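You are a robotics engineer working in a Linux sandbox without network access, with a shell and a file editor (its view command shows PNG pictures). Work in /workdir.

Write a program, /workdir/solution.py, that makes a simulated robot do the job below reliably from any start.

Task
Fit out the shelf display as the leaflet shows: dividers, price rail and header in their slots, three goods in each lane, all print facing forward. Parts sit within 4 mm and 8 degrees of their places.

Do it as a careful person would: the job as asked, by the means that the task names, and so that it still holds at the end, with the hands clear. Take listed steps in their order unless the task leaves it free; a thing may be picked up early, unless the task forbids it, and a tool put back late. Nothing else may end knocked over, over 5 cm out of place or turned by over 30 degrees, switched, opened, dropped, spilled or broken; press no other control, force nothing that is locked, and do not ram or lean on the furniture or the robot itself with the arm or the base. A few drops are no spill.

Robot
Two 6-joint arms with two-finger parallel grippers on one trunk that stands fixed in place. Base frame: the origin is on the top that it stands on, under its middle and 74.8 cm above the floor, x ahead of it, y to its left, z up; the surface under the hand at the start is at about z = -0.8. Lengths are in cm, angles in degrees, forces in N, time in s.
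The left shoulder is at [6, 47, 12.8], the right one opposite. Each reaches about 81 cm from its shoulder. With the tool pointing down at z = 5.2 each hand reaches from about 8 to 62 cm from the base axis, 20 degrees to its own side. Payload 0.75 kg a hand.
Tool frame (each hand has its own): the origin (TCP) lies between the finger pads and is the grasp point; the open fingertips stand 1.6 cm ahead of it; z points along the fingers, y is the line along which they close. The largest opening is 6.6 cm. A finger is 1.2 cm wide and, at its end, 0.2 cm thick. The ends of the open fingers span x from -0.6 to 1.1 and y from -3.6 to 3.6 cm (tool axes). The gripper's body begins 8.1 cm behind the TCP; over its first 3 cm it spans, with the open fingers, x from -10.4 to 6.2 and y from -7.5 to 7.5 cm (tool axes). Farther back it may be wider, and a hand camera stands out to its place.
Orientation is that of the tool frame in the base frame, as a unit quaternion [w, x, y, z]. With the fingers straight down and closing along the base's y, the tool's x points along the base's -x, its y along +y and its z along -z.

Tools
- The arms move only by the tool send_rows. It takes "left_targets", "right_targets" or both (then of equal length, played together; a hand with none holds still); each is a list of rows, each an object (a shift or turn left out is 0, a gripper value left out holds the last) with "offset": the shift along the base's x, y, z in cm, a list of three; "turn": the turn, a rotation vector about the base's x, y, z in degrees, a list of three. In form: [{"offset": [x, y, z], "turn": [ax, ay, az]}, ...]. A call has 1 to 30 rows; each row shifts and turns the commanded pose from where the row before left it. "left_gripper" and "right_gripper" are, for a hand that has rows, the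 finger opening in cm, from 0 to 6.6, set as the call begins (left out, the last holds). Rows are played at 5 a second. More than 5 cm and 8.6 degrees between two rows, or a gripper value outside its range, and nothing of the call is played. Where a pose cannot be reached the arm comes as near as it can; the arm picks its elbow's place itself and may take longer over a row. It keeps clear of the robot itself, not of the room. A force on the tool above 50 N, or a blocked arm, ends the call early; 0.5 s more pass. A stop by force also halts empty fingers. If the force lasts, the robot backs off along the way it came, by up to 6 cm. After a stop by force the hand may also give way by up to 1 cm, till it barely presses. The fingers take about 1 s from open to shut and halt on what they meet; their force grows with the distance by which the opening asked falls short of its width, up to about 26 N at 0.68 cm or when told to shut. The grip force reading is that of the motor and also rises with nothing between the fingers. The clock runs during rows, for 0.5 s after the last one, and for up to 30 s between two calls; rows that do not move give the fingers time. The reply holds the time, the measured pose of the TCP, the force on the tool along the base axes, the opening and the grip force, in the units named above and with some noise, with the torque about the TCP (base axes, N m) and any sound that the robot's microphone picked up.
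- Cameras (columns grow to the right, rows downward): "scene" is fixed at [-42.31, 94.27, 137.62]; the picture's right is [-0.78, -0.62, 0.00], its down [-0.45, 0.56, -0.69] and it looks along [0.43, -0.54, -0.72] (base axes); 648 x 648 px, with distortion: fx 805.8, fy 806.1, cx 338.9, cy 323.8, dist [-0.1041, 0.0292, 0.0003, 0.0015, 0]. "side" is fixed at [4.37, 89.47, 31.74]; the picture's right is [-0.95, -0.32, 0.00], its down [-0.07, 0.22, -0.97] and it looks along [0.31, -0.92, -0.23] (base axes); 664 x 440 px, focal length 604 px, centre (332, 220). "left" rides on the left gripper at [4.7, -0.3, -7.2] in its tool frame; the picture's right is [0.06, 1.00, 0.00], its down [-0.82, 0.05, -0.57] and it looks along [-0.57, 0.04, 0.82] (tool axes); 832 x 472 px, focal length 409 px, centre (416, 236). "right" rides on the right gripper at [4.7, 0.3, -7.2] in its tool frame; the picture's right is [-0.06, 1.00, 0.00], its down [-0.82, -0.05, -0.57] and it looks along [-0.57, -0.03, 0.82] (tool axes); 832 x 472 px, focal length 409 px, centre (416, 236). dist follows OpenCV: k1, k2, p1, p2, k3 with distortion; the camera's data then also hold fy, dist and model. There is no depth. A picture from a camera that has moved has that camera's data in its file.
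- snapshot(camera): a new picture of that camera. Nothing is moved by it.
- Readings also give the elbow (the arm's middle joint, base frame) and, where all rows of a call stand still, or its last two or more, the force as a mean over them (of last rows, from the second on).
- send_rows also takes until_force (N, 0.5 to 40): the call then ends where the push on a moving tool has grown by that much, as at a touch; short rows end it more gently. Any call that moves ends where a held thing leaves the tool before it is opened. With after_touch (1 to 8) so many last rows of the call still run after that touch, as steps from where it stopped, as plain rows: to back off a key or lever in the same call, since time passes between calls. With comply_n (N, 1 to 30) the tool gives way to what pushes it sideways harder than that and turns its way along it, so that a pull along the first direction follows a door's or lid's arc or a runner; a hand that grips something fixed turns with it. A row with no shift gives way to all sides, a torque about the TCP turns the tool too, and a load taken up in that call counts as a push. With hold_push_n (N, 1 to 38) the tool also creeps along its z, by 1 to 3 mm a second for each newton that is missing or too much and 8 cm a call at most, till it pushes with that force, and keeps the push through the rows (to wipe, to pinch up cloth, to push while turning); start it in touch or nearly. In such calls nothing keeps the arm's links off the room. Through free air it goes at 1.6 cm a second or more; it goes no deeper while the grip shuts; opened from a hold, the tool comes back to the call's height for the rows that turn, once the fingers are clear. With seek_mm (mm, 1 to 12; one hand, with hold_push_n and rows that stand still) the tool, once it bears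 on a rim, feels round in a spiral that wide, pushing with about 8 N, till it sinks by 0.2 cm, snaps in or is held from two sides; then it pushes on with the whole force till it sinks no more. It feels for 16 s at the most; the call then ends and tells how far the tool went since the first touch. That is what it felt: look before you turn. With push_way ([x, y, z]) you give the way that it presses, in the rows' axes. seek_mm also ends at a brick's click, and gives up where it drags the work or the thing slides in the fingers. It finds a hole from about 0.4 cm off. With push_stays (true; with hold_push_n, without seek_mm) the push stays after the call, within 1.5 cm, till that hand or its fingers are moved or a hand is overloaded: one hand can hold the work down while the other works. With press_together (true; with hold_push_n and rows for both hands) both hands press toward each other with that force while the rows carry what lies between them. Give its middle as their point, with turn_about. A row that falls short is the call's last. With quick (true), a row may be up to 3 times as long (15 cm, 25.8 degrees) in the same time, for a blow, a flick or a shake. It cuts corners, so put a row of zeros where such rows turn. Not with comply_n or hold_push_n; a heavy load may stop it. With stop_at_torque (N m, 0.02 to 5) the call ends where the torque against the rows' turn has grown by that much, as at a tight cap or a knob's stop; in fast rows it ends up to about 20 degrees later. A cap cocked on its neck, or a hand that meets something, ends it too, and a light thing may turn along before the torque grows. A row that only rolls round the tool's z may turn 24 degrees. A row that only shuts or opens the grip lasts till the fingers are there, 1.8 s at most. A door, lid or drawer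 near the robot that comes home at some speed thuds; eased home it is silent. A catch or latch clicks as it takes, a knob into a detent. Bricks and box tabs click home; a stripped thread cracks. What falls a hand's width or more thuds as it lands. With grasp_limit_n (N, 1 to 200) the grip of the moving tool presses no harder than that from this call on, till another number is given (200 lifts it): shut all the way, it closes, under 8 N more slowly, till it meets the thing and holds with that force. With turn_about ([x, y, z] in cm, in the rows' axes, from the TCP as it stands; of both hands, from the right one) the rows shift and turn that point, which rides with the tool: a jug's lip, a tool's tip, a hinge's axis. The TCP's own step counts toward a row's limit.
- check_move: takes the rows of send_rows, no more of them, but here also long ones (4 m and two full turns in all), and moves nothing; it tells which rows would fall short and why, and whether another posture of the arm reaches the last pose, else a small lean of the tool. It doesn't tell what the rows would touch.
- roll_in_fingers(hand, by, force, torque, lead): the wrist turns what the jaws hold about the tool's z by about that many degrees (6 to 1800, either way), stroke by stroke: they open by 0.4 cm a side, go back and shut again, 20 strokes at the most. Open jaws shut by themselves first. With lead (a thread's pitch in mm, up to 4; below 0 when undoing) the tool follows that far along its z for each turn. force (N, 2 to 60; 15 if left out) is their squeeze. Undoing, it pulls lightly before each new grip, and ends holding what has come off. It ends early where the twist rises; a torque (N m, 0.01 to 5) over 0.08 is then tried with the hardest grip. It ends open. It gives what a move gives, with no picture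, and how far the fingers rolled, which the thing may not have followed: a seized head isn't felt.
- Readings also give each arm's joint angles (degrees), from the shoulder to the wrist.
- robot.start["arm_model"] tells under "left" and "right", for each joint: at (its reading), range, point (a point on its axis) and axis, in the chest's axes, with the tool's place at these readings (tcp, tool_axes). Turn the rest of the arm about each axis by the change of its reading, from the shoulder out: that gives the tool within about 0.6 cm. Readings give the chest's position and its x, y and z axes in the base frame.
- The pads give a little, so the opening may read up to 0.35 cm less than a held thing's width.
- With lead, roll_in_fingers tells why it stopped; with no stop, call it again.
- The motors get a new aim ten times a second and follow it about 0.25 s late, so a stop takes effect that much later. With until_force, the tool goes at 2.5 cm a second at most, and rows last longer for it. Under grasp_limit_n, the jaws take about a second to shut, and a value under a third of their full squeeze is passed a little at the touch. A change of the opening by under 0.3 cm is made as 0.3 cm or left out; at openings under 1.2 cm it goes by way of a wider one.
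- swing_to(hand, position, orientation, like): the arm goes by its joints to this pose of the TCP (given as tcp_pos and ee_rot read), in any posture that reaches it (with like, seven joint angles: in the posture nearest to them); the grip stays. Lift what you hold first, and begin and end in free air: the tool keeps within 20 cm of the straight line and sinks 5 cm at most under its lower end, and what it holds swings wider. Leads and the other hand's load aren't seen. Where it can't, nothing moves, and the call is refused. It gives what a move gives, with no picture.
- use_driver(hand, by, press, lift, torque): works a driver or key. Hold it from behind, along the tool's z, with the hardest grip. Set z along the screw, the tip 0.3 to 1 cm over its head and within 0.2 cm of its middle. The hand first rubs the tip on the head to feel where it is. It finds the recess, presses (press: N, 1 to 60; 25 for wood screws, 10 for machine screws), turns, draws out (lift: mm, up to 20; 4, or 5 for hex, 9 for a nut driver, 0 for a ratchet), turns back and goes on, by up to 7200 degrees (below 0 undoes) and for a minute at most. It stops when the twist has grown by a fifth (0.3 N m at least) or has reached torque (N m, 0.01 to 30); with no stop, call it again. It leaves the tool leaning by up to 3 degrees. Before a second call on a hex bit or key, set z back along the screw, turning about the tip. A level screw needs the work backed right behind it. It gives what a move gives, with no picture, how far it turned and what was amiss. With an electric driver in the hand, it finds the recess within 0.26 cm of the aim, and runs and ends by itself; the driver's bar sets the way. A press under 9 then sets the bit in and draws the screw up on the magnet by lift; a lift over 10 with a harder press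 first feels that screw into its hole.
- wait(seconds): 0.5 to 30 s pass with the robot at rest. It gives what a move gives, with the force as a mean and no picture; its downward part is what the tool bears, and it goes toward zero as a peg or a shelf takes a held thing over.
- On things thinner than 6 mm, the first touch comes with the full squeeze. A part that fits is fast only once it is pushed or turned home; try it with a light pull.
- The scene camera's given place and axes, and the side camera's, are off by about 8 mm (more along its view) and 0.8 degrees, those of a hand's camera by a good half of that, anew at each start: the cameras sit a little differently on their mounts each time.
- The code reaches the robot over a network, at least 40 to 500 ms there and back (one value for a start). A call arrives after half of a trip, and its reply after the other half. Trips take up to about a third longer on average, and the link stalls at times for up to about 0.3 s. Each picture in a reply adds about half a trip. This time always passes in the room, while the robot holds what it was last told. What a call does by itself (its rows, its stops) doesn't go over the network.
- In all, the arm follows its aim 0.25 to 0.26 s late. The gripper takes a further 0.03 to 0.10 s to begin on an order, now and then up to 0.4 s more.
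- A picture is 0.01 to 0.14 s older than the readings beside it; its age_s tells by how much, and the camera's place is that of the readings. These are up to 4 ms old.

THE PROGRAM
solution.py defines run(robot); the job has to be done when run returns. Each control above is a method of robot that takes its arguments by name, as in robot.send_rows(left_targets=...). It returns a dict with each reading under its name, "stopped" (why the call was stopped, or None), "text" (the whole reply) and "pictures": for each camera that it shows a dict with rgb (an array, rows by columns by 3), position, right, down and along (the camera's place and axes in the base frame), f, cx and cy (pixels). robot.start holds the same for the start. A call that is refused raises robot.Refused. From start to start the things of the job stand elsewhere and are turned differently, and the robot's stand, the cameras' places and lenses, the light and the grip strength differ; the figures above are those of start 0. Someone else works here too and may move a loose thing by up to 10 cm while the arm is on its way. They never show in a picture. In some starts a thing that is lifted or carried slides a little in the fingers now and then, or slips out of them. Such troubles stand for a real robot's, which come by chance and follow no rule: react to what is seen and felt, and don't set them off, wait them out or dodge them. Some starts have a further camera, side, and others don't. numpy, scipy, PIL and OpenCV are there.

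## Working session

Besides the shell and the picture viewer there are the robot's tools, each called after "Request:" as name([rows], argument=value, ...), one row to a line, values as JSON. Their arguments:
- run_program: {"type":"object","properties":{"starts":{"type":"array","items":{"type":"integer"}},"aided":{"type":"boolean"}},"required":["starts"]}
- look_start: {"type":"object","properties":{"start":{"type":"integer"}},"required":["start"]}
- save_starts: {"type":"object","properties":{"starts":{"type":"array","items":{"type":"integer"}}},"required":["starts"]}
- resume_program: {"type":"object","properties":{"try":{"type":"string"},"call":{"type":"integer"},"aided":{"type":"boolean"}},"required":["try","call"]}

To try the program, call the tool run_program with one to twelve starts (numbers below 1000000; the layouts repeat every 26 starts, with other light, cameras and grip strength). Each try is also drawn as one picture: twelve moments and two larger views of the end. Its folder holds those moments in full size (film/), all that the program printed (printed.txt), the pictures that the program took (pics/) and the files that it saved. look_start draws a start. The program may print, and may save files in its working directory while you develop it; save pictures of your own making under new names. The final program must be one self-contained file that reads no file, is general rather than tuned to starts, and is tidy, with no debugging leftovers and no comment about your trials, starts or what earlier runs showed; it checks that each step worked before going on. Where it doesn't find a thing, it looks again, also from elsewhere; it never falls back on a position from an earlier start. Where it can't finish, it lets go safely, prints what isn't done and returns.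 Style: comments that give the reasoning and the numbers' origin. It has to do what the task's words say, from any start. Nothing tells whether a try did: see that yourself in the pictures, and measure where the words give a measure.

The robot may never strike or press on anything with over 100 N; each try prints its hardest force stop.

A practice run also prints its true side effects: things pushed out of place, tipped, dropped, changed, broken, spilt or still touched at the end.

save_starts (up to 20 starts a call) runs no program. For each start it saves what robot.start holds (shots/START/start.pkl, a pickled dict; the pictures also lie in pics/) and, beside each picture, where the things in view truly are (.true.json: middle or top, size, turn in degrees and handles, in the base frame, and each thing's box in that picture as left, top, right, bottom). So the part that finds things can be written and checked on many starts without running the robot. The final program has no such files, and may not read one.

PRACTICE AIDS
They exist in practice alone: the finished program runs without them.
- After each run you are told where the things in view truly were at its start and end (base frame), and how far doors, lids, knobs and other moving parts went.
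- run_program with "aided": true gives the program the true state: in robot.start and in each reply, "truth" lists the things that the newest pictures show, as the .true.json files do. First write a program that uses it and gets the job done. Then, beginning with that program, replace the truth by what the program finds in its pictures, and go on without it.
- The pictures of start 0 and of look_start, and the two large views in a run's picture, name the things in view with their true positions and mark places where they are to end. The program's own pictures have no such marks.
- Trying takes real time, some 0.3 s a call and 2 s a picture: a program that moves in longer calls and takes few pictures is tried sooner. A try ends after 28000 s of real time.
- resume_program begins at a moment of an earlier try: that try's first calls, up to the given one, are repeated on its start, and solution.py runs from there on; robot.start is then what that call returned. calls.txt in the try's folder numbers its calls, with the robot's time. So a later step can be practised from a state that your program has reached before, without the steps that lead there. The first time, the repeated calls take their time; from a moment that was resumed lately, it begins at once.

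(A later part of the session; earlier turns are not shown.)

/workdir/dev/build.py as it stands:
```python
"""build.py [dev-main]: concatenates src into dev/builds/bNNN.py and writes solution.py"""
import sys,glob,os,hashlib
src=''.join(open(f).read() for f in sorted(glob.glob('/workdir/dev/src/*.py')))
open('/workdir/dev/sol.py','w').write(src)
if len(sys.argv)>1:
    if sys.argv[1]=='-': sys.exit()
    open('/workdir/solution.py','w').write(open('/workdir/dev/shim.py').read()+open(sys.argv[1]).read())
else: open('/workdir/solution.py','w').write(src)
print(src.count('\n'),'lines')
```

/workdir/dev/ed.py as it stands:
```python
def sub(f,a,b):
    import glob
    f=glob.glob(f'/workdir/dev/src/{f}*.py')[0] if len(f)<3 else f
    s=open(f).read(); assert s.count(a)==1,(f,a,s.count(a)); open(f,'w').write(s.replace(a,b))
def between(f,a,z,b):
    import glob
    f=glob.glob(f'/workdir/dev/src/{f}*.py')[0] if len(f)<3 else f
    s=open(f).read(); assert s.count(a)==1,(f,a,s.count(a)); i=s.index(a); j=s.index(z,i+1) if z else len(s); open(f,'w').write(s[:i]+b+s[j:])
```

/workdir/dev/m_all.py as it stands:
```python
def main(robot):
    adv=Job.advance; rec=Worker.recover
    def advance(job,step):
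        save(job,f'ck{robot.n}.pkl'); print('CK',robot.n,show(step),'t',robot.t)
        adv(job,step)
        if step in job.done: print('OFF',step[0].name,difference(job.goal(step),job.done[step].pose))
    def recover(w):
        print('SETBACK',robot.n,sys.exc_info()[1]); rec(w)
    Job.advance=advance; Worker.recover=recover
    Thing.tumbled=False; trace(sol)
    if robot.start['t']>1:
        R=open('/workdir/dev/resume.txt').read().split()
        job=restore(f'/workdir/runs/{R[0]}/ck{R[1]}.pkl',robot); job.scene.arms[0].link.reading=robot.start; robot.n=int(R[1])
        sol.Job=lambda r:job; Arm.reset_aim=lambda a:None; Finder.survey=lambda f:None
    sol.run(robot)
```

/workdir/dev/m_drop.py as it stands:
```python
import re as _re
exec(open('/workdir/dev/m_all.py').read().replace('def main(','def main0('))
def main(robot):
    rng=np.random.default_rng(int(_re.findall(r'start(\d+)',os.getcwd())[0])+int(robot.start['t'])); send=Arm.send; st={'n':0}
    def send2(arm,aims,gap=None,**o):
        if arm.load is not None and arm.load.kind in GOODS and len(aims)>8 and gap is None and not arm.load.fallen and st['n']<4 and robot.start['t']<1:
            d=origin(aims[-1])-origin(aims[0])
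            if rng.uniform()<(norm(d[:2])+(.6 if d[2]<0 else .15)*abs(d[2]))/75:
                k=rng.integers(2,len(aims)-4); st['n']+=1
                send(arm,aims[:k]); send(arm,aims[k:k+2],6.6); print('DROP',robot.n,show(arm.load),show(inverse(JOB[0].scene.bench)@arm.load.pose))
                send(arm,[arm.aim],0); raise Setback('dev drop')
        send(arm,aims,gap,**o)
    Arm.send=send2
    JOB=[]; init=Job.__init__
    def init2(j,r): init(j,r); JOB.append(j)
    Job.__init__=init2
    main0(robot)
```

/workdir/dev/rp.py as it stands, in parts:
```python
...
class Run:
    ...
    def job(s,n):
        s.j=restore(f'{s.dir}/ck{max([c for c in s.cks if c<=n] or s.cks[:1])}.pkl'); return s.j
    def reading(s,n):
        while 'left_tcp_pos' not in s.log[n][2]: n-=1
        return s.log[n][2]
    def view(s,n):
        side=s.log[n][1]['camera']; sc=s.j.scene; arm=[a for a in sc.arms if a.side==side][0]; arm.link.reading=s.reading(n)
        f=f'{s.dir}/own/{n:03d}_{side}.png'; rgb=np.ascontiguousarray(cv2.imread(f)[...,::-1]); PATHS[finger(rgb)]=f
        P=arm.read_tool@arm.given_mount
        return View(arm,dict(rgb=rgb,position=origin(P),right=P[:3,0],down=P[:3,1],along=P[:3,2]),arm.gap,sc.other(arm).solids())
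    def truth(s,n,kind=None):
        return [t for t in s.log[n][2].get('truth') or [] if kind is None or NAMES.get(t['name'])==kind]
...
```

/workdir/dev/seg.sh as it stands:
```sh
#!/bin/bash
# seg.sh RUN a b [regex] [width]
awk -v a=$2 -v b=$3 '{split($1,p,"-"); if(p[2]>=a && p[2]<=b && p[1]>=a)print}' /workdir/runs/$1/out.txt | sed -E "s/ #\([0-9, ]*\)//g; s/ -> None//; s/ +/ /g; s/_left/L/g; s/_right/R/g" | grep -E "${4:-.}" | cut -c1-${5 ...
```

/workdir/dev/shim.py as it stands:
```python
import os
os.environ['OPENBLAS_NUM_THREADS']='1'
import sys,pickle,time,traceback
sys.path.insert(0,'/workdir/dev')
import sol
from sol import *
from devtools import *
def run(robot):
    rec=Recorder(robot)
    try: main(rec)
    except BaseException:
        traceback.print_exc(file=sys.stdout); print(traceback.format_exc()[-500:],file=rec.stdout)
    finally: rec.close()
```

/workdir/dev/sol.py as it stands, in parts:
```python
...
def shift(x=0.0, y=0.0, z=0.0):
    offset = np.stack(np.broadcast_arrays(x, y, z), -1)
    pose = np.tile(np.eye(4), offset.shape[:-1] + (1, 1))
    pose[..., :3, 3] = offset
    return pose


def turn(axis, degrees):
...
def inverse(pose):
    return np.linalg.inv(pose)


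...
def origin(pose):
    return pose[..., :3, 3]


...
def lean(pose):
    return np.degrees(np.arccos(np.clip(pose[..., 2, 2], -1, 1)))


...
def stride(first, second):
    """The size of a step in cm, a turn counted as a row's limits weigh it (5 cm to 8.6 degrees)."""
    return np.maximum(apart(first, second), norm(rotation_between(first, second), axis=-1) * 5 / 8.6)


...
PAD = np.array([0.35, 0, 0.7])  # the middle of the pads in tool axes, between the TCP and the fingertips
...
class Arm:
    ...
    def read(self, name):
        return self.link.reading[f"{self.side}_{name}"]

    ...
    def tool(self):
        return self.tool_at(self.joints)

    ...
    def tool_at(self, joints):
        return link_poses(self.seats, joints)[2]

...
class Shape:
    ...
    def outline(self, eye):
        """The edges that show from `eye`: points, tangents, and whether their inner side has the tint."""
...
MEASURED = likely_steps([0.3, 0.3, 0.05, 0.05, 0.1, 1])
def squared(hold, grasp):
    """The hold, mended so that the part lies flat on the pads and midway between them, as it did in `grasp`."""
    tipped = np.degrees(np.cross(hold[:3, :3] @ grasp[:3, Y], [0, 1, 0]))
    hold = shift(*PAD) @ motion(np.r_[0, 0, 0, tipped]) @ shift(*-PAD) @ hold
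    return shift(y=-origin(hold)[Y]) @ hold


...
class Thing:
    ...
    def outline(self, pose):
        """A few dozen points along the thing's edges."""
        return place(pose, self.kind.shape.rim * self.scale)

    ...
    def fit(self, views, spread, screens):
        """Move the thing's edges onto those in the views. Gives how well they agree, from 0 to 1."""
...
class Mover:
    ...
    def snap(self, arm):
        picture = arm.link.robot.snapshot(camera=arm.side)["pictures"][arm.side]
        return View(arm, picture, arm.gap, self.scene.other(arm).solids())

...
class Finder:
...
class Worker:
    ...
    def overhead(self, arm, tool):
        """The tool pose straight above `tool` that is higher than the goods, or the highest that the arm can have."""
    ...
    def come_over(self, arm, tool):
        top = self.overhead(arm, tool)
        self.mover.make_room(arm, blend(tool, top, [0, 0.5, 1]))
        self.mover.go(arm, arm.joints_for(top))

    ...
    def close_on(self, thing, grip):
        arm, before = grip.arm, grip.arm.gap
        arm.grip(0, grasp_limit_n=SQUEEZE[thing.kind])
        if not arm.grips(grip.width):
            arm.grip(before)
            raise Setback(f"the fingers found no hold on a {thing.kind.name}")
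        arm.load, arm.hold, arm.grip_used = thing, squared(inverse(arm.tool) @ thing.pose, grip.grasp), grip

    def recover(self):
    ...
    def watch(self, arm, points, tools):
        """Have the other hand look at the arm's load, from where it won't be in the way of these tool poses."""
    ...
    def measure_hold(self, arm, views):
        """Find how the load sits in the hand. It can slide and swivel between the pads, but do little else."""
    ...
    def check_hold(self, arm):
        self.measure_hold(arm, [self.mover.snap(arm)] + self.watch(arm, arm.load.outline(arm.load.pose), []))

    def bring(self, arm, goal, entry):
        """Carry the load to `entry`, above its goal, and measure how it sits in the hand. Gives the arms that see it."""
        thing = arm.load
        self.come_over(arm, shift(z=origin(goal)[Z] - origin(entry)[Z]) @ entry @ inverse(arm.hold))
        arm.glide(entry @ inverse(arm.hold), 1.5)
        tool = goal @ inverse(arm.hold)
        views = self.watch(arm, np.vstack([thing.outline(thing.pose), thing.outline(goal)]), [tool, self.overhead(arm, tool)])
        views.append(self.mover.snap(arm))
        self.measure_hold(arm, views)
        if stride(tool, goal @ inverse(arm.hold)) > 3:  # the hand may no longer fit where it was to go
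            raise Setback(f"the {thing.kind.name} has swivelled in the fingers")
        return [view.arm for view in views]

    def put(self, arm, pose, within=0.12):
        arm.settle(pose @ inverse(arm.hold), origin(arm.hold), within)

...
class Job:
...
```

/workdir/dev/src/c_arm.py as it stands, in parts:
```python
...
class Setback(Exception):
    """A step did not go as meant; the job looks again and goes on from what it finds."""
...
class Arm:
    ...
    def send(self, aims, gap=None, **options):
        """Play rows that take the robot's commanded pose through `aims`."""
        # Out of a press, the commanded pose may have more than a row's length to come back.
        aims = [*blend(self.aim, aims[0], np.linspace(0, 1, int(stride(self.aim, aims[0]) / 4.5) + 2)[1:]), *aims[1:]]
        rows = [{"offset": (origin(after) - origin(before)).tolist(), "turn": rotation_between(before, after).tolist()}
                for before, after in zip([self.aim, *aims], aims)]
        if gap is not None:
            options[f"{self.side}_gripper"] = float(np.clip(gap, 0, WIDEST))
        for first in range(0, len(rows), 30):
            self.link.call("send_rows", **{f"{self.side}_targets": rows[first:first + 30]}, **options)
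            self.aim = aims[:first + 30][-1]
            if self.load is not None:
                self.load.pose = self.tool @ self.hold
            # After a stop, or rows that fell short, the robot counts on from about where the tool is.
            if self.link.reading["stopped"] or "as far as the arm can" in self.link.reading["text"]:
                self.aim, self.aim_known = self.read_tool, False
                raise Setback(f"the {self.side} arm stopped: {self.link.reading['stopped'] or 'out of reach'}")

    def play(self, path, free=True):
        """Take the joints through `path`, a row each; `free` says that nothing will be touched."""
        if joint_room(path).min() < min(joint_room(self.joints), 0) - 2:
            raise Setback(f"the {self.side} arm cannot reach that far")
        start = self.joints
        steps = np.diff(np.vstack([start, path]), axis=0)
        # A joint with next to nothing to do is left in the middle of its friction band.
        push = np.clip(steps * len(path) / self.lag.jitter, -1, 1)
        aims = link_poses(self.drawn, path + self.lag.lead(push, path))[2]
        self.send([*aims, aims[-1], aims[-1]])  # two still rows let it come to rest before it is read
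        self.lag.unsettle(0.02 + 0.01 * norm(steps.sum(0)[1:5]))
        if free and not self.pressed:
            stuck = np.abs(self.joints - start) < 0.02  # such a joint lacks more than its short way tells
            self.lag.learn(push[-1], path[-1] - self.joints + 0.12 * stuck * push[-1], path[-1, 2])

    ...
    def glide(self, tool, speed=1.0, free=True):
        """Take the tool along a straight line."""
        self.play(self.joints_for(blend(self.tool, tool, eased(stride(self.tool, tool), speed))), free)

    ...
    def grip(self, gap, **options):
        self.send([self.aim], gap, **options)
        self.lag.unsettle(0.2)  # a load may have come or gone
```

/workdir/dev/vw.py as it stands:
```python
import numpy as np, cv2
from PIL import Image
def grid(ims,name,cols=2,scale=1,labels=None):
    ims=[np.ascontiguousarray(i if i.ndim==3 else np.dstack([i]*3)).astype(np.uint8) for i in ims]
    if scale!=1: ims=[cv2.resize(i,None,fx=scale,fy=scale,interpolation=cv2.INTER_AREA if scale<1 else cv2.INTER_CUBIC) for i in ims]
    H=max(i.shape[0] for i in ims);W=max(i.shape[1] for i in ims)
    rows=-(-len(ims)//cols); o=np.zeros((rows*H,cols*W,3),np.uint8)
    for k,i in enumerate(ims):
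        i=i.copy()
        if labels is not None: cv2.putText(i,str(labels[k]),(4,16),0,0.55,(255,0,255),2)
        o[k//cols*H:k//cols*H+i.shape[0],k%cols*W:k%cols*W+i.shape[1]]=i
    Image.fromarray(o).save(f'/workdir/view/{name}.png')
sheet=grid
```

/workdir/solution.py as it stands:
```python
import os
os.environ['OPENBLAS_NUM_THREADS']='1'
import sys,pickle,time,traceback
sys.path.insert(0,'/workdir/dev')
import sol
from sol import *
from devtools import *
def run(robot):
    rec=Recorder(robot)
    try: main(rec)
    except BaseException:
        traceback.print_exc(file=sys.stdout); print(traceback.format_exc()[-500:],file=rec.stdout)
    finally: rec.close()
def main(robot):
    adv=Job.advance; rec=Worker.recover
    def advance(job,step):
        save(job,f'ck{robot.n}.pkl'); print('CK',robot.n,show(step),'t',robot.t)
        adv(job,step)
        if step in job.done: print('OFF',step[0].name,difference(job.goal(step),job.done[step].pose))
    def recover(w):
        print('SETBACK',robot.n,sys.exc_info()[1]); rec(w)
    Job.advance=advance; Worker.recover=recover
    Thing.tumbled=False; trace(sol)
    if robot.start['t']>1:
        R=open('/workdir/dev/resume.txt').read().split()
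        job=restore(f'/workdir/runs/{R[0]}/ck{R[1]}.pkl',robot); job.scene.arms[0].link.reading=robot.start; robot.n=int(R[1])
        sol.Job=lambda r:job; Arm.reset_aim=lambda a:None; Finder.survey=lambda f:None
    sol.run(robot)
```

Request:
resume_program(try="027_start42", call=542, aided=true)

```text
start 42: the program ran to its end; ended at 1382 s after 0 calls; force stops 0; side effects: none; picture: runs/028_start42/film.png
truly, at the start (base frame, cm): shelf divider middle [23.1, 36.3, 2.8], turned 10.0 degrees; shelf divider middle [23.7, 32.5, 2.8], turned 10.0 degrees; shelf divider middle [24.4, 28.7, 2.8], turned 10.0 degrees; shelf divider middle [25.1, 24.9, 2.8], turned 10.0 degrees; price rail middle [36.6, 32.8, 1.7], turned -80.0 degrees; header board middle [41.1, 33.6, 9.6], turned -80.0 degrees; dish soap bottle middle [16.8, 2.8, 6.2], turned -61.0 degrees; dish soap bottle middle [13.2, -10.6, 6.2], turned -2.0 degrees; dish soap bottle middle [42.3, -13.7, 6.2], turned 94.0 degrees; scouring powder can middle [20.9, -39.8, 5.2], turned 144.0 degrees; scouring powder can middle [38.7, -35.9, 5.2], turned 150.0 degrees; scouring powder can middle [60.5, -25.9, 5.2], turned -25.0 degrees; soap pad box middle [31.2, -18.3, 4.2], turned -64.0 degrees; soap pad box middle [45.3, -20.7, 4.2], turned 98.0 degrees; soap pad box middle [21.3, -7.4, 4.2], turned -30.0 degrees; leaflet middle [59.8, 4.5, 13.7], turned -80.0 degrees
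truly, at the end (base frame, cm): shelf divider middle [32.9, 12.5, 2.8], turned 10.0 degrees; shelf divider middle [36.3, -6.4, 2.8], turned 10.0 degrees; shelf divider middle [34.1, 6.2, 2.8], turned 10.0 degrees; shelf divider middle [35.2, -0.2, 2.8], turned 10.0 degrees; price rail middle [26.8, 1.6, 1.7], turned -80.0 degrees; header board middle [41.1, 33.6, 9.6], turned -80.0 degrees; dish soap bottle middle [38.4, 10.1, 7.8], turned -82.0 degrees; dish soap bottle middle [3.5, -8.5, 1.8], turned -107.0 degrees; dish soap bottle middle [42.3, -13.7, 6.2], turned 94.0 degrees; scouring powder can middle [20.9, -39.8, 5.2], turned 144.0 degrees; scouring powder can middle [39.5, 3.9, 6.7], turned -80.0 degrees; scouring powder can middle [60.5, -25.9, 5.2], turned -25.0 degrees; soap pad box middle [40.9, -2.3, 5.8], turned -80.0 degrees; soap pad box middle [35.8, -3.2, 5.8], turned -81.0 degrees; soap pad box middle [15.1, 13.2, 4.2], turned -42.0 degrees
: r=f(*a,**k); out=show(r)+(' '+show(a[0].pose) if name[:5]=='Thing' else ''); return r
           ~^^^^^^^^
  File "solution.py", line 17, in advance
    save(job,f'ck{robot.n}.pkl'); print('CK',robot.n,show(step),'t',robot.t)
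    ~~~~^^^^^^^^^^^^^^^^^^^^^^^^
  File "/workdir/dev/devtools.py", line 25, in save
    with open(name,'wb') as f: Saver(f).dump(o)
                               ~~~~~~~~~~~~~^^^
_pickle.PicklingError: Can't pickle <class 'sol.Job'>: it's not the same object as sol.Job
```

```bash
cd /workdir/dev && python3 - <<'EOF'
s=open('m_all.py').read()
s=s.replace("sol.Job=lambda r:job; Arm.reset_aim=lambda a:None; Finder.survey=lambda f:None","Job.__new__=lambda c,*a:job; Job.__init__=lambda *a:None; Finder.survey=lambda f:None")
open('m_all.py','w').write(s)
EOF
python3 build.py m_all.py
```

```text
2228 lines
```

Request:
resume_program(try="027_start42", call=542, aided=true)

```text
start 42: the program ran to its end; ended at 2903 s after 609 calls; force stops 0; side effects: none; picture: runs/029_start42/film.png
truly, at the start (base frame, cm): shelf divider middle [23.1, 36.3, 2.8], turned 10.0 degrees; shelf divider middle [23.7, 32.5, 2.8], turned 10.0 degrees; shelf divider middle [24.4, 28.7, 2.8], turned 10.0 degrees; shelf divider middle [25.1, 24.9, 2.8], turned 10.0 degrees; price rail middle [36.6, 32.8, 1.7], turned -80.0 degrees; header board middle [41.1, 33.6, 9.6], turned -80.0 degrees; dish soap bottle middle [16.8, 2.8, 6.2], turned -61.0 degrees; dish soap bottle middle [13.2, -10.6, 6.2], turned -2.0 degrees; dish soap bottle middle [42.3, -13.7, 6.2], turned 94.0 degrees; scouring powder can middle [20.9, -39.8, 5.2], turned 144.0 degrees; scouring powder can middle [38.7, -35.9, 5.2], turned 150.0 degrees; scouring powder can middle [60.5, -25.9, 5.2], turned -25.0 degrees; soap pad box middle [31.2, -18.3, 4.2], turned -64.0 degrees; soap pad box middle [45.3, -20.7, 4.2], turned 98.0 degrees; soap pad box middle [21.3, -7.4, 4.2], turned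 -30.0 degrees; leaflet middle [59.8, 4.5, 13.7], turned -80.0 degrees
truly, at the end (base frame, cm): shelf divider middle [32.9, 12.5, 2.8], turned 10.0 degrees; shelf divider middle [36.3, -6.4, 2.8], turned 10.0 degrees; shelf divider middle [34.0, 6.3, 2.8], turned 10.0 degrees; shelf divider middle [35.2, -0.1, 2.8], turned 10.0 degrees; price rail middle [26.8, 1.6, 1.7], turned -80.0 degrees; header board middle [42.7, 4.4, 9.6], turned -80.0 degrees; dish soap bottle middle [38.4, 10.1, 7.8], turned -82.0 degrees; dish soap bottle middle [33.6, 9.3, 7.8], turned -80.0 degrees; dish soap bottle middle [28.8, 8.3, 7.8], turned -80.0 degrees; scouring powder can middle [34.7, 2.9, 6.7], turned -79.0 degrees; scouring powder can middle [39.5, 3.7, 6.7], turned -81.0 degrees; scouring powder can middle [29.7, 2.3, 6.7], turned -79.0 degrees; soap pad box middle [40.9, -2.3, 5.8], turned -80.0 degrees; soap pad box middle [35.8, -3.2, 5.8], turned -81.0 degrees; soap pad box middle [30.8, -4.1, 5.8], turned -80.0 degrees
```

```bash
cd /workdir/dev && python3 jd.py 029; grep -E "^SETBACK| (pick|set_down|nudge) " ../runs/029_start42/out.txt | sed -E 's/ +/ /g; s/ -> None.*//' | cut -c1-150 | head -32; python3 build.py m_drop.py; rm -rf ../runs/02[5-9]*/pics
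```

```text
== 029_start42 DONE worst bot12:0.29 box5:0.29 can7:0.23[ 0.21 -0.2   0.01] ang 5(div) ['calls 1151']
    SB a bottle is not where it was [584] 
    SB the can has swivelled in the fingers [872, 883] 
 548-563 pick bottle<10.85 -10.15 1.93 h73.7 l90.1> [right,<-0.00 -0.70 1.40 h-90.0 l90.0>,4.365,0.000]
 563-579 set_down right <18.19 -8.30 1.81 h22.0 l90.0>
SETBACK 584 a bottle is not where it was
 595-610 pick bottle<17.36 -5.90 1.90 h20.7 l90.6> [right,<-0.00 0.31 7.90 h-90.0 l130.0>,4.365,0.000]
 610-627 set_down right <18.79 -5.99 -0.57 h-127.6 l0.0>
 632-645 pick bottle<18.70 -5.94 -0.53 h-128.0 l0.0> [left,<-0.57 0.00 7.72 h180.0 l160.0>,4.753,0.000]
 645-664 set_down left <34.14 9.17 0.99 h10.0 l0.0>
 669-684 nudge bottle<34.37 9.10 1.00 h10.8 l0.0> [left,<-0.47 0.00 7.81 h180.0 l170.0>,4.753,0.000] <34.14 9.17 0.99 h10.0 l0.0>
 694-705 pick can<21.43 -39.96 -0.54 h-126.5 l0.0> [right,<-0.63 -0.17 10.71 h-165.0 l150.0>,4.656,0.700]
 705-723 set_down right <35.25 2.87 0.99 h10.0 l0.0>
 735-748 pick box<15.74 12.97 -0.47 h48.4 l0.0> [right,<-0.57 0.00 7.62 h180.0 l160.0>,5.044,0.000]
 748-762 set_down right <31.46 -4.30 0.99 h10.0 l0.0>
 777-787 pick bottle<42.94 -13.94 -0.54 h-174.6 l0.0> [right,<0.00 0.47 7.81 h90.0 l170.0>,4.365,0.000]
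 787-804 set_down right <17.34 -1.98 -0.57 h-121.0 l0.0>
 809-820 pick bottle<17.34 -1.94 -0.54 h-122.3 l0.0> [left,<0.22 0.00 7.93 h0.0 l170.0>,4.753,0.000]
 820-842 set_down left <29.24 8.31 0.99 h10.0 l0.0>
 851-864 pick can<61.10 -26.12 -0.62 h65.8 l0.0> [right,<-0.72 0.00 10.59 h180.0 l140.0>,4.656,0.700]
 864-872 set_down right <30.35 2.01 0.99 h10.0 l0.0> -> !! Setback('the can has swivelled in the fingers') (3.4s)
SETBACK 872 the can has swivelled in the fingers
 874-883 set_down right <15.73 -1.82 -0.57 h-47.7 l0.0> -> !! Setback('the can has swivelled in the fingers') (1.1s)
SETBACK 883 the can has swivelled in the fingers
 886-903 set_down right <30.35 2.01 0.99 h10.0 l0.0>
 920-936 nudge can<30.32 2.04 1.02 h2.9 l0.0> [right,<-0.49 -0.28 10.82 h-150.0 l160.0>,4.656,0.700] <30.35 2.01 0.99 h10.0 l0.0>
 953-973 nudge can<39.75 3.18 0.90 h0.7 l0.0> [left,<0.09 0.00 11.06 h0.0 l160.0>,4.656,0.700] <40.15 3.73 0.99 h10.0 l0.0>
 991-1007 nudge can<35.03 3.42 1.11 h6.5 l0.0> [left,<-0.40 -0.23 10.91 h-150.0 l170.0>,4.656,0.700] <35.25 2.87 0.99 h10.0 l0.0>
1029-1042 pick header<41.62 33.56 2.63 h9.8 l0.2> [left,<0.00 0.72 15.05 h90.0 l140.0>,0.291,0.000]
2228 lines
```

```bash
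cd /workdir/dev && ./seg.sh 029_start42 864 903 'locate can|come_over|rise|put' 150; python3 - <<'EOF'
from rp import *
R=Run('029_start42')
last=None
for n in range(858,940):
    T=sorted([(t['centre'],t['tilt']) for t in R.truth(n,'can')])
    if T and T!=last: print(n,[t for t in T if not last or t not in last],end='; '); last=T
EOF
```

```text
 864-868 come_over right <27.93 1.55 11.59 h-170.0 l139.8> (2.5s)
 872-872 locate can<28.55 1.76 8.43 h9.9 l0.4> [871L,872R] [35] -> [0.070,-0.234,-0.046,False] <28.42 1.71 9.71 h9.9 l0.4> 
 872-872 locate can<28.55 1.76 8.43 h9.9 l0.4> [871L,872R] [35] -> [0.110,-0.223,-0.054,False] <29.83 2.00 9.87 h9.9 l7.2> 
 872-872 locate can<28.55 1.76 8.43 h9.9 l0.4> [871L,872R] [35] -> [0.503,0.190,0.066,True] <35.44 2.96 11.17 h9.6 l44.2> 
 873-873 rise left 
 873-874 rise right 
 874-879 come_over right <15.74 -1.86 10.37 h132.5 l175.6> 
 883-883 locate can<15.98 -1.90 6.92 h-47.5 l0.4> [882L,883R] [35] -> [0.202,0.087,0.042,False] <16.08 -2.05 7.02 h-47.6 l0.1> 
 883-883 locate can<15.98 -1.90 6.92 h-47.5 l0.4> [882L,883R] [35] -> [0.329,0.244,0.115,False] <15.02 -0.89 6.96 h-47.7 l7.7> 
 883-883 locate can<15.98 -1.90 6.92 h-47.5 l0.4> [882L,883R] [35] -> [0.331,0.238,0.110,True] <14.96 -0.80 6.97 h-47.8 l8.8> (0.6s)
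 884-884 rise left 
 884-886 rise right 
 886-888 come_over right <28.37 1.63 11.98 h-169.2 l175.2> 
 893-893 locate can<28.56 1.69 8.24 h10.1 l0.2> [892L,893R] [35] -> [0.378,0.193,0.079,True] <28.54 1.68 8.24 h9.9 l0.3> 
 893-893 locate can<28.56 1.69 8.24 h10.1 l0.2> [892L,893R] [35] -> [0.400,0.195,0.076,True] <28.55 1.70 8.25 h9.7 l0.1> 
 893-893 locate can<28.56 1.69 8.24 h10.1 l0.2> [892L,893R] [35] -> [0.396,0.195,0.084,True] <28.51 1.69 8.26 h9.9 l0.1> (0.5s)
 893-895 put right <30.16 1.94 6.79 h10.0 l0.0> 0.200 
 895-897 put right <30.55 2.01 4.49 h10.0 l0.0> 
 897-898 put right <30.55 2.01 1.79 h10.0 l0.0> 0.500 
 898-900 put right <30.35 2.01 1.39 h10.0 l0.0> 
 902-903 rise right 
858 [([34.7, 3.1, 6.7], 0), ([39.5, 3.9, 6.7], 0), ([60.5, -25.9, 5.2], 0)]; 863 [([60.3, -26.0, 8.4], 1)]; 864 [([60.4, -26.1, 21.6], 1)]; 865 [([36.0, -33.4, 23.8], 30)]; 866 [([35.7, -33.6, 23.8], 30)]; 867 [([37.6, -16.3, 21.8], 19)]; 868 [([29.7, 2.2, 21.9], 31)]; 869 [([30.8, 2.4, 15.2], 44), ([36.3, 4.7, 7.2], 22), ([41.2, 4.0, 7.2], 20)]; 874 [([30.5, 2.3, 20.0], 43), ([34.4, 3.5, 6.7], 0), ([39.2, 3.3, 6.7], 0)]; 877 [([27.9, 1.7, 22.9], 42)]; 878 [([14.8, -1.3, 24.0], 9)]; 879 [([14.7, -1.4, 20.8], 9)]; 880 [([14.9, -1.3, 12.6], 9)]; 885 [([14.9, -1.3, 17.0], 9)]; 886 [([14.8, -1.3, 22.0], 9)]; 888 [([28.1, 1.6, 17.2], 1)]; 889 [([27.9, 1.8, 14.0], 0)]; 894 [([29.5, 2.3, 12.9], 1)]; 895 [([29.5, 2.1, 12.4], 0)]; 896 [([29.9, 2.1, 9.9], 0)]; 897 [([29.8, 2.1, 10.4], 0)]; 898 [([29.9, 2.2, 7.5], 0)]; 899 [([29.6, 2.1, 7.0], 0)]; 900 [([29.6, 2.1, 7.1], 0)]; 901 [([29.6, 2.2, 6.7], 0)]; 929 [([29.7, 2.1, 6.7], 0)]; 931 [([29.6, 2.0, 6.7], 0)]; 932 [([29.6, 2.0, 6.8], 0)]; 933 [([29.6, 2.1, 6.9], 0)]; 934 [([29.7, 2.3, 6.7], 0)]; 
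```

```bash
cd /workdir/dev && sed -n '1,/def viewpoint/p' src/h_move.py; python3 - <<'EOF'
from rp import *
np.set_printoptions(precision=0,suppress=True)
R=Run('029_start42'); j=R.job(864); a=j.scene.arms[1]
for n in range(864,870):
    a.link.reading=R.reading(n); print(n,a.joints,origin(a.tool),'%.0f'%lean(a.tool@a.hold))
EOF
```

```text
# ---------------------------------------------------------------------------
# Getting about: routes that keep clear of everything, and places to look from.
# ---------------------------------------------------------------------------

MARGIN = 1.6  # a moving arm strays about a centimetre from its path
SWAY = np.array([0.8, 0.8, 0.6, 0.5, 0.5, 0.45])  # about how many cm the hand moves for a degree of each joint
PARKED = {"left": np.array([-10, 5, 65, 0, 100, 0.0]), "right": np.array([15, 7, 65, 0, 100, 0.0])}  # high, to the side


def travel(first, second):
    return norm((second - first) * SWAY, axis=-1)


class Mover:
    def __init__(self, scene):
        self.scene, self.random = scene, np.random.default_rng(0)

    def waypoints(self, arm, ends, count):
        """Postures between and above the two ends."""
        tools = arm.tool_at(ends)
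        share = self.random.uniform(-0.1, 1.1, (count, 1)).clip(0, 1)
        stray = self.random.normal(size=(count, 6)) * self.random.uniform(0, 1, (count, 1))
        rise = self.random.uniform(0, 24, count)
        poses = turn(Z, 70 * stray[:, 3]) @ tools[(share[:, 0] > self.random.uniform(size=count)).astype(int)]
        poses[:, :3, 3] = origin(tools[0]) + share * (origin(tools[1]) - origin(tools[0])) + stray[:, :3] * [10, 10, 0]
        raised = shift(z=np.array([3, 6, 10, 14, 18]))[:, None] @ tools
        backed = tools @ shift(z=-np.array([4, 8, 13]))[:, None]
        nearby = shift(*self.random.normal(0, 6, (3, count // 3, 2))) @ tools
        poses = np.concatenate([*raised, *backed, *nearby, shift(z=rise) @ poses])
        mixed = ends[0] + share * (ends[1] - ends[0]) + 20 * stray - np.outer(rise, [0, 1, 0, 0, 0, 0])
        return np.vstack([arm.joints_for(poses), mixed[::2]])

    def route(self, arm, goal, solids):
        """Postures that lead to `goal`, or None: A* over random waypoints, each leg checked when it comes up."""
        ends = np.array([arm.joints, goal])
        load = arm.load_balls
        tight = arm.rooms(ends, solids, arm.gap, load)
        upward = arm.tool_at(ends)[:, 2, :3]

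        def allowed(joints, tipping, closer):
            # Near an end that is itself in a tight spot, less than the margin has to do.
            gone = np.sqrt(np.cumsum(((joints[:, None] - ends) * SWAY)**2, -1))[..., [1, 2, 5, 5]]
            needed = np.minimum(MARGIN, (tight - closer * np.array([3, 1, 1, 1]) + gone * [0.02, 0.04, 0.07, 0.07]).min(1))
            fine = (arm.rooms(joints, solids, arm.gap, load) > needed).all(-1)
            if load is not None:  # tipping a load more than need be would twist it in the fingers
                tipped = norm(arm.tool_at(joints)[:, None, 2, :3] - upward, axis=-1).sum(1)
                fine &= tipped < norm(upward[0] - upward[1]) + tipping
            return fine

        for count, *leeway in ((0, 0.5, 0.2), (80, 0.5, 0.2), (80, 1.5, 0.2), (300, 4, 0.5)):
            nodes = self.waypoints(arm, ends, count)
            nodes = nodes[joint_room(nodes) > 2]
            nodes = np.vstack([ends, nodes[allowed(nodes, *leeway)]]) if len(nodes) else ends
            lengths = travel(nodes[:, None], nodes)
            queue, reached = [(0.0, 0.0, 0, 0)], {}
            for _ in range(60 + 5 * count):
                while queue and queue[0][2] in reached:
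                    heapq.heappop(queue)
                if not queue:
                    break
                _, cost, node, before = heapq.heappop(queue)
                if not allowed(np.linspace(nodes[before], nodes[node], int(lengths[before, node] / 1.5) + 2), *leeway).all():
                    continue
                reached[node] = [*reached.get(before, []), nodes[node]]
                if node == 1:
                    return reached[node][1:]
                for other in set(range(len(nodes))) - set(reached):
                    further = cost + lengths[node, other] + 4
                    heapq.heappush(queue, (further + 1.3 * lengths[other, 1] + 4 * (other != 1), further, other, node))
        return None

    def go(self, arm, goal):
        """Take the arm to a posture, over the goods if it can: one of them may have been moved unseen."""
        scene, other = self.scene, self.scene.other(arm)

        def hindrances():
            # The robot stops an arm short of itself by its own reckoning; after a stop, give it a wider berth.
            berth = 0 if arm.aim_known else self.random.uniform(0, 3)
            return scene.around(arm) + [solid.grown(berth) for solid in scene.robot + other.solids() if berth]

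        above = arm.room(np.array([arm.joints, goal]), scene.goods_layer, arm.gap, arm.load_balls).min() > 0.8
        route = self.route(arm, goal, hindrances() + scene.goods_layer * int(above))
        if route is None and other.load is None and travel(goal, PARKED[arm.side]) > 0:
            self.park(other)
        route = route or self.route(arm, goal, scene.around(arm))
        if route is None:
            raise Setback(f"the {arm.side} arm finds no free way")
        for joints in route:
            arm.sweep(joints, 3.0 if arm.load is None else 2.2)

    def park(self, arm):
        if travel(arm.joints, PARKED[arm.side]) > 3:
            self.go(arm, PARKED[arm.side])

    def make_room(self, arm, tools):
        """Send the other arm away if it is near where this one is going to work."""
        other = self.scene.other(arm)
        if other.load is None and arm.room(arm.joints_for(tools), other.solids(), WIDEST, arm.load_balls).min() < FAR:
            self.park(other)

    def viewpoint(self, arm, points, distance, elevation=(35, 85), azimuth=(0, 360), earlier=(), subject=None,
864 [  9.  33.  43.  35.  83. 126.] [ 61. -27.  26.] 1
865 [ 23.  -6.  87.   5. 103.  41.] [ 35. -33.  28.] 37
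866 [ 24.  -7.  87.   5. 103.  40.] [ 34. -33.  28.] 37
867 [ 53.   9.  73. -16.  93. -39.] [ 36. -16.  27.] 38
868 [  78.   23.   61.  -34.   83. -111.] [27.  2. 26.] 1
869 [  78.   23.   74.  -37.   72. -102.] [28.  2. 19.] 0
```

```bash
cd /workdir/dev && cat > t43.py <<'EOF'
from rp import *
import collections
D=collections.defaultdict(list)
for d in sorted(glob.glob(f'/workdir/runs/02[79]_*')):
  R=Run(os.path.basename(d)); out=open(d+'/out.txt').read()
  for a,b in re.findall(r'^ *(\d+)-(\d+) +set_down ',out,re.M):
    a,b=int(a),int(b); ms=[(int(n),side) for n,side in re.findall(r'^ *\d+-(\d+) +measure_hold (\w+) ',out,re.M) if a<int(n)<=b]
    j=R.job(a); arm=[x for x in j.scene.arms if x.side==ms[0][1]][0]; th=arm.load
    if th is None: continue
    n=ms[0][0]; v=R.view(n); arm.link.reading=R.reading(n); r=[]
    for sw in (0,12,-12,30,-30):
        th.pose=arm.tool@shift(*PAD)@turn(Y,sw)@shift(*-PAD)@arm.hold; r.append(th.fit([v],MEASURED,[]))
    D[th.kind.name].append(r)
np.set_printoptions(precision=2,suppress=True)
for k,v in D.items(): print(k,len(v)); print(np.percentile(v,[0,10,50,90,100],axis=0))
EOF
python3 t43.py
```

```text
box 29
[[0.34 0.11 0.14 0.05 0.13]
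 [0.41 0.12 0.2  0.06 0.15]
 [0.62 0.16 0.41 0.1  0.35]
 [0.77 0.36 0.52 0.2  0.43]
 [0.84 0.61 0.7  0.22 0.6 ]]
bottle 35
[[0.1  0.06 0.05 0.03 0.02]
 [0.24 0.07 0.11 0.05 0.06]
 [0.35 0.12 0.19 0.07 0.11]
 [0.51 0.27 0.26 0.17 0.27]
 [0.54 0.37 0.31 0.3  0.35]]
can 28
[[0.12 0.06 0.07 0.05 0.05]
 [0.31 0.1  0.16 0.06 0.07]
 [0.63 0.2  0.42 0.09 0.14]
 [0.83 0.48 0.56 0.14 0.25]
 [0.91 0.62 0.59 0.19 0.33]]
```

```bash
cd /workdir/dev && sed -n '/self.assume(np.zeros/,/def send/p' src/c_arm.py | head -12; cat > e10.py <<'EOF'
from ed import *
between('k','''        thing = arm.load
        self.come_over(arm, shift(z=origin(goal)''','''
    def put(''','''        thing, tool = arm.load, goal @ inverse(arm.hold)

        def insist_on_hold():  # or else the hand may no longer fit where it was to go
            if stride(tool, goal @ inverse(arm.hold)) > 3:
                raise Setback(f"the {thing.kind.name} has swivelled in the fingers")

        self.come_over(arm, shift(z=origin(goal)[Z] - origin(entry)[Z]) @ entry @ inverse(arm.hold))
        if thing.kind in GOODS and arm.tipped > 18:  # its weight may have swung it out over what stands below
            self.check_hold(arm)
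            insist_on_hold()
        arm.glide(entry @ inverse(arm.hold), 1.5)
        views = self.watch(arm, np.vstack([thing.outline(thing.pose), thing.outline(goal)]), [tool, self.overhead(arm, tool)])
        views.append(self.mover.snap(arm))
        self.measure_hold(arm, views)
        insist_on_hold()
        return [view.arm for view in views]
''')
sub('k','''        arm.load, arm.hold, arm.grip_used = thing, squared(inverse(arm.tool) @ thing.pose, grip.grasp), grip
''','''        arm.load, arm.hold = thing, squared(inverse(arm.tool) @ thing.pose, grip.grasp)
        arm.grip_used, arm.tipped = grip, 0.0
''')
sub('c','''        self.send([*aims, aims[-1], aims[-1]])''','''        if self.load is not None:
            self.tipped = max(self.tipped, lean(aims @ self.hold).max())
        self.send([*aims, aims[-1], aims[-1]])''')
sub('h','((0, 0.5, 0.2), (80, 0.5, 0.2), (80, 1.5, 0.2), (300, 4, 0.5))','((0, 0.5, 0.2), (80, 0.5, 0.2), (200, 0.6, 0.2), (120, 1.5, 0.2), (300, 4, 0.5))')
EOF
PYTHONPATH=. python3 e10.py
```

```text
        self.assume(np.zeros((7, 6)))
        self.lag = Lag()
        self.load = self.hold = self.grip_used = None  # what it holds, that thing's pose in the tool's frame, and how

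    def read(self, name):
        return self.link.reading[f"{self.side}_{name}"]

    @property
    def read_tool(self):
        pose = shift(*self.read("tcp_pos"))
        pose[:3, :3] = Rotation.from_quat(np.roll(self.read("ee_rot"), -1)).as_matrix()
        return pose
```

```bash
cd /workdir/dev && PYTHONPATH=. python3 - <<'EOF'
from ed import *
sub('c','lean(aims @ self.hold)','lean(self.tool_at(path) @ self.hold)')
sub('c','''frame, and how
''','''frame, and how
        self.tipped = 0.0  # by how many degrees at most the load has leaned since it was taken
''')
EOF
sed -i "s/st\['n'\]<4/st['n']<3/" m_drop.py; python3 build.py m_drop.py
```

```text
2238 lines
```

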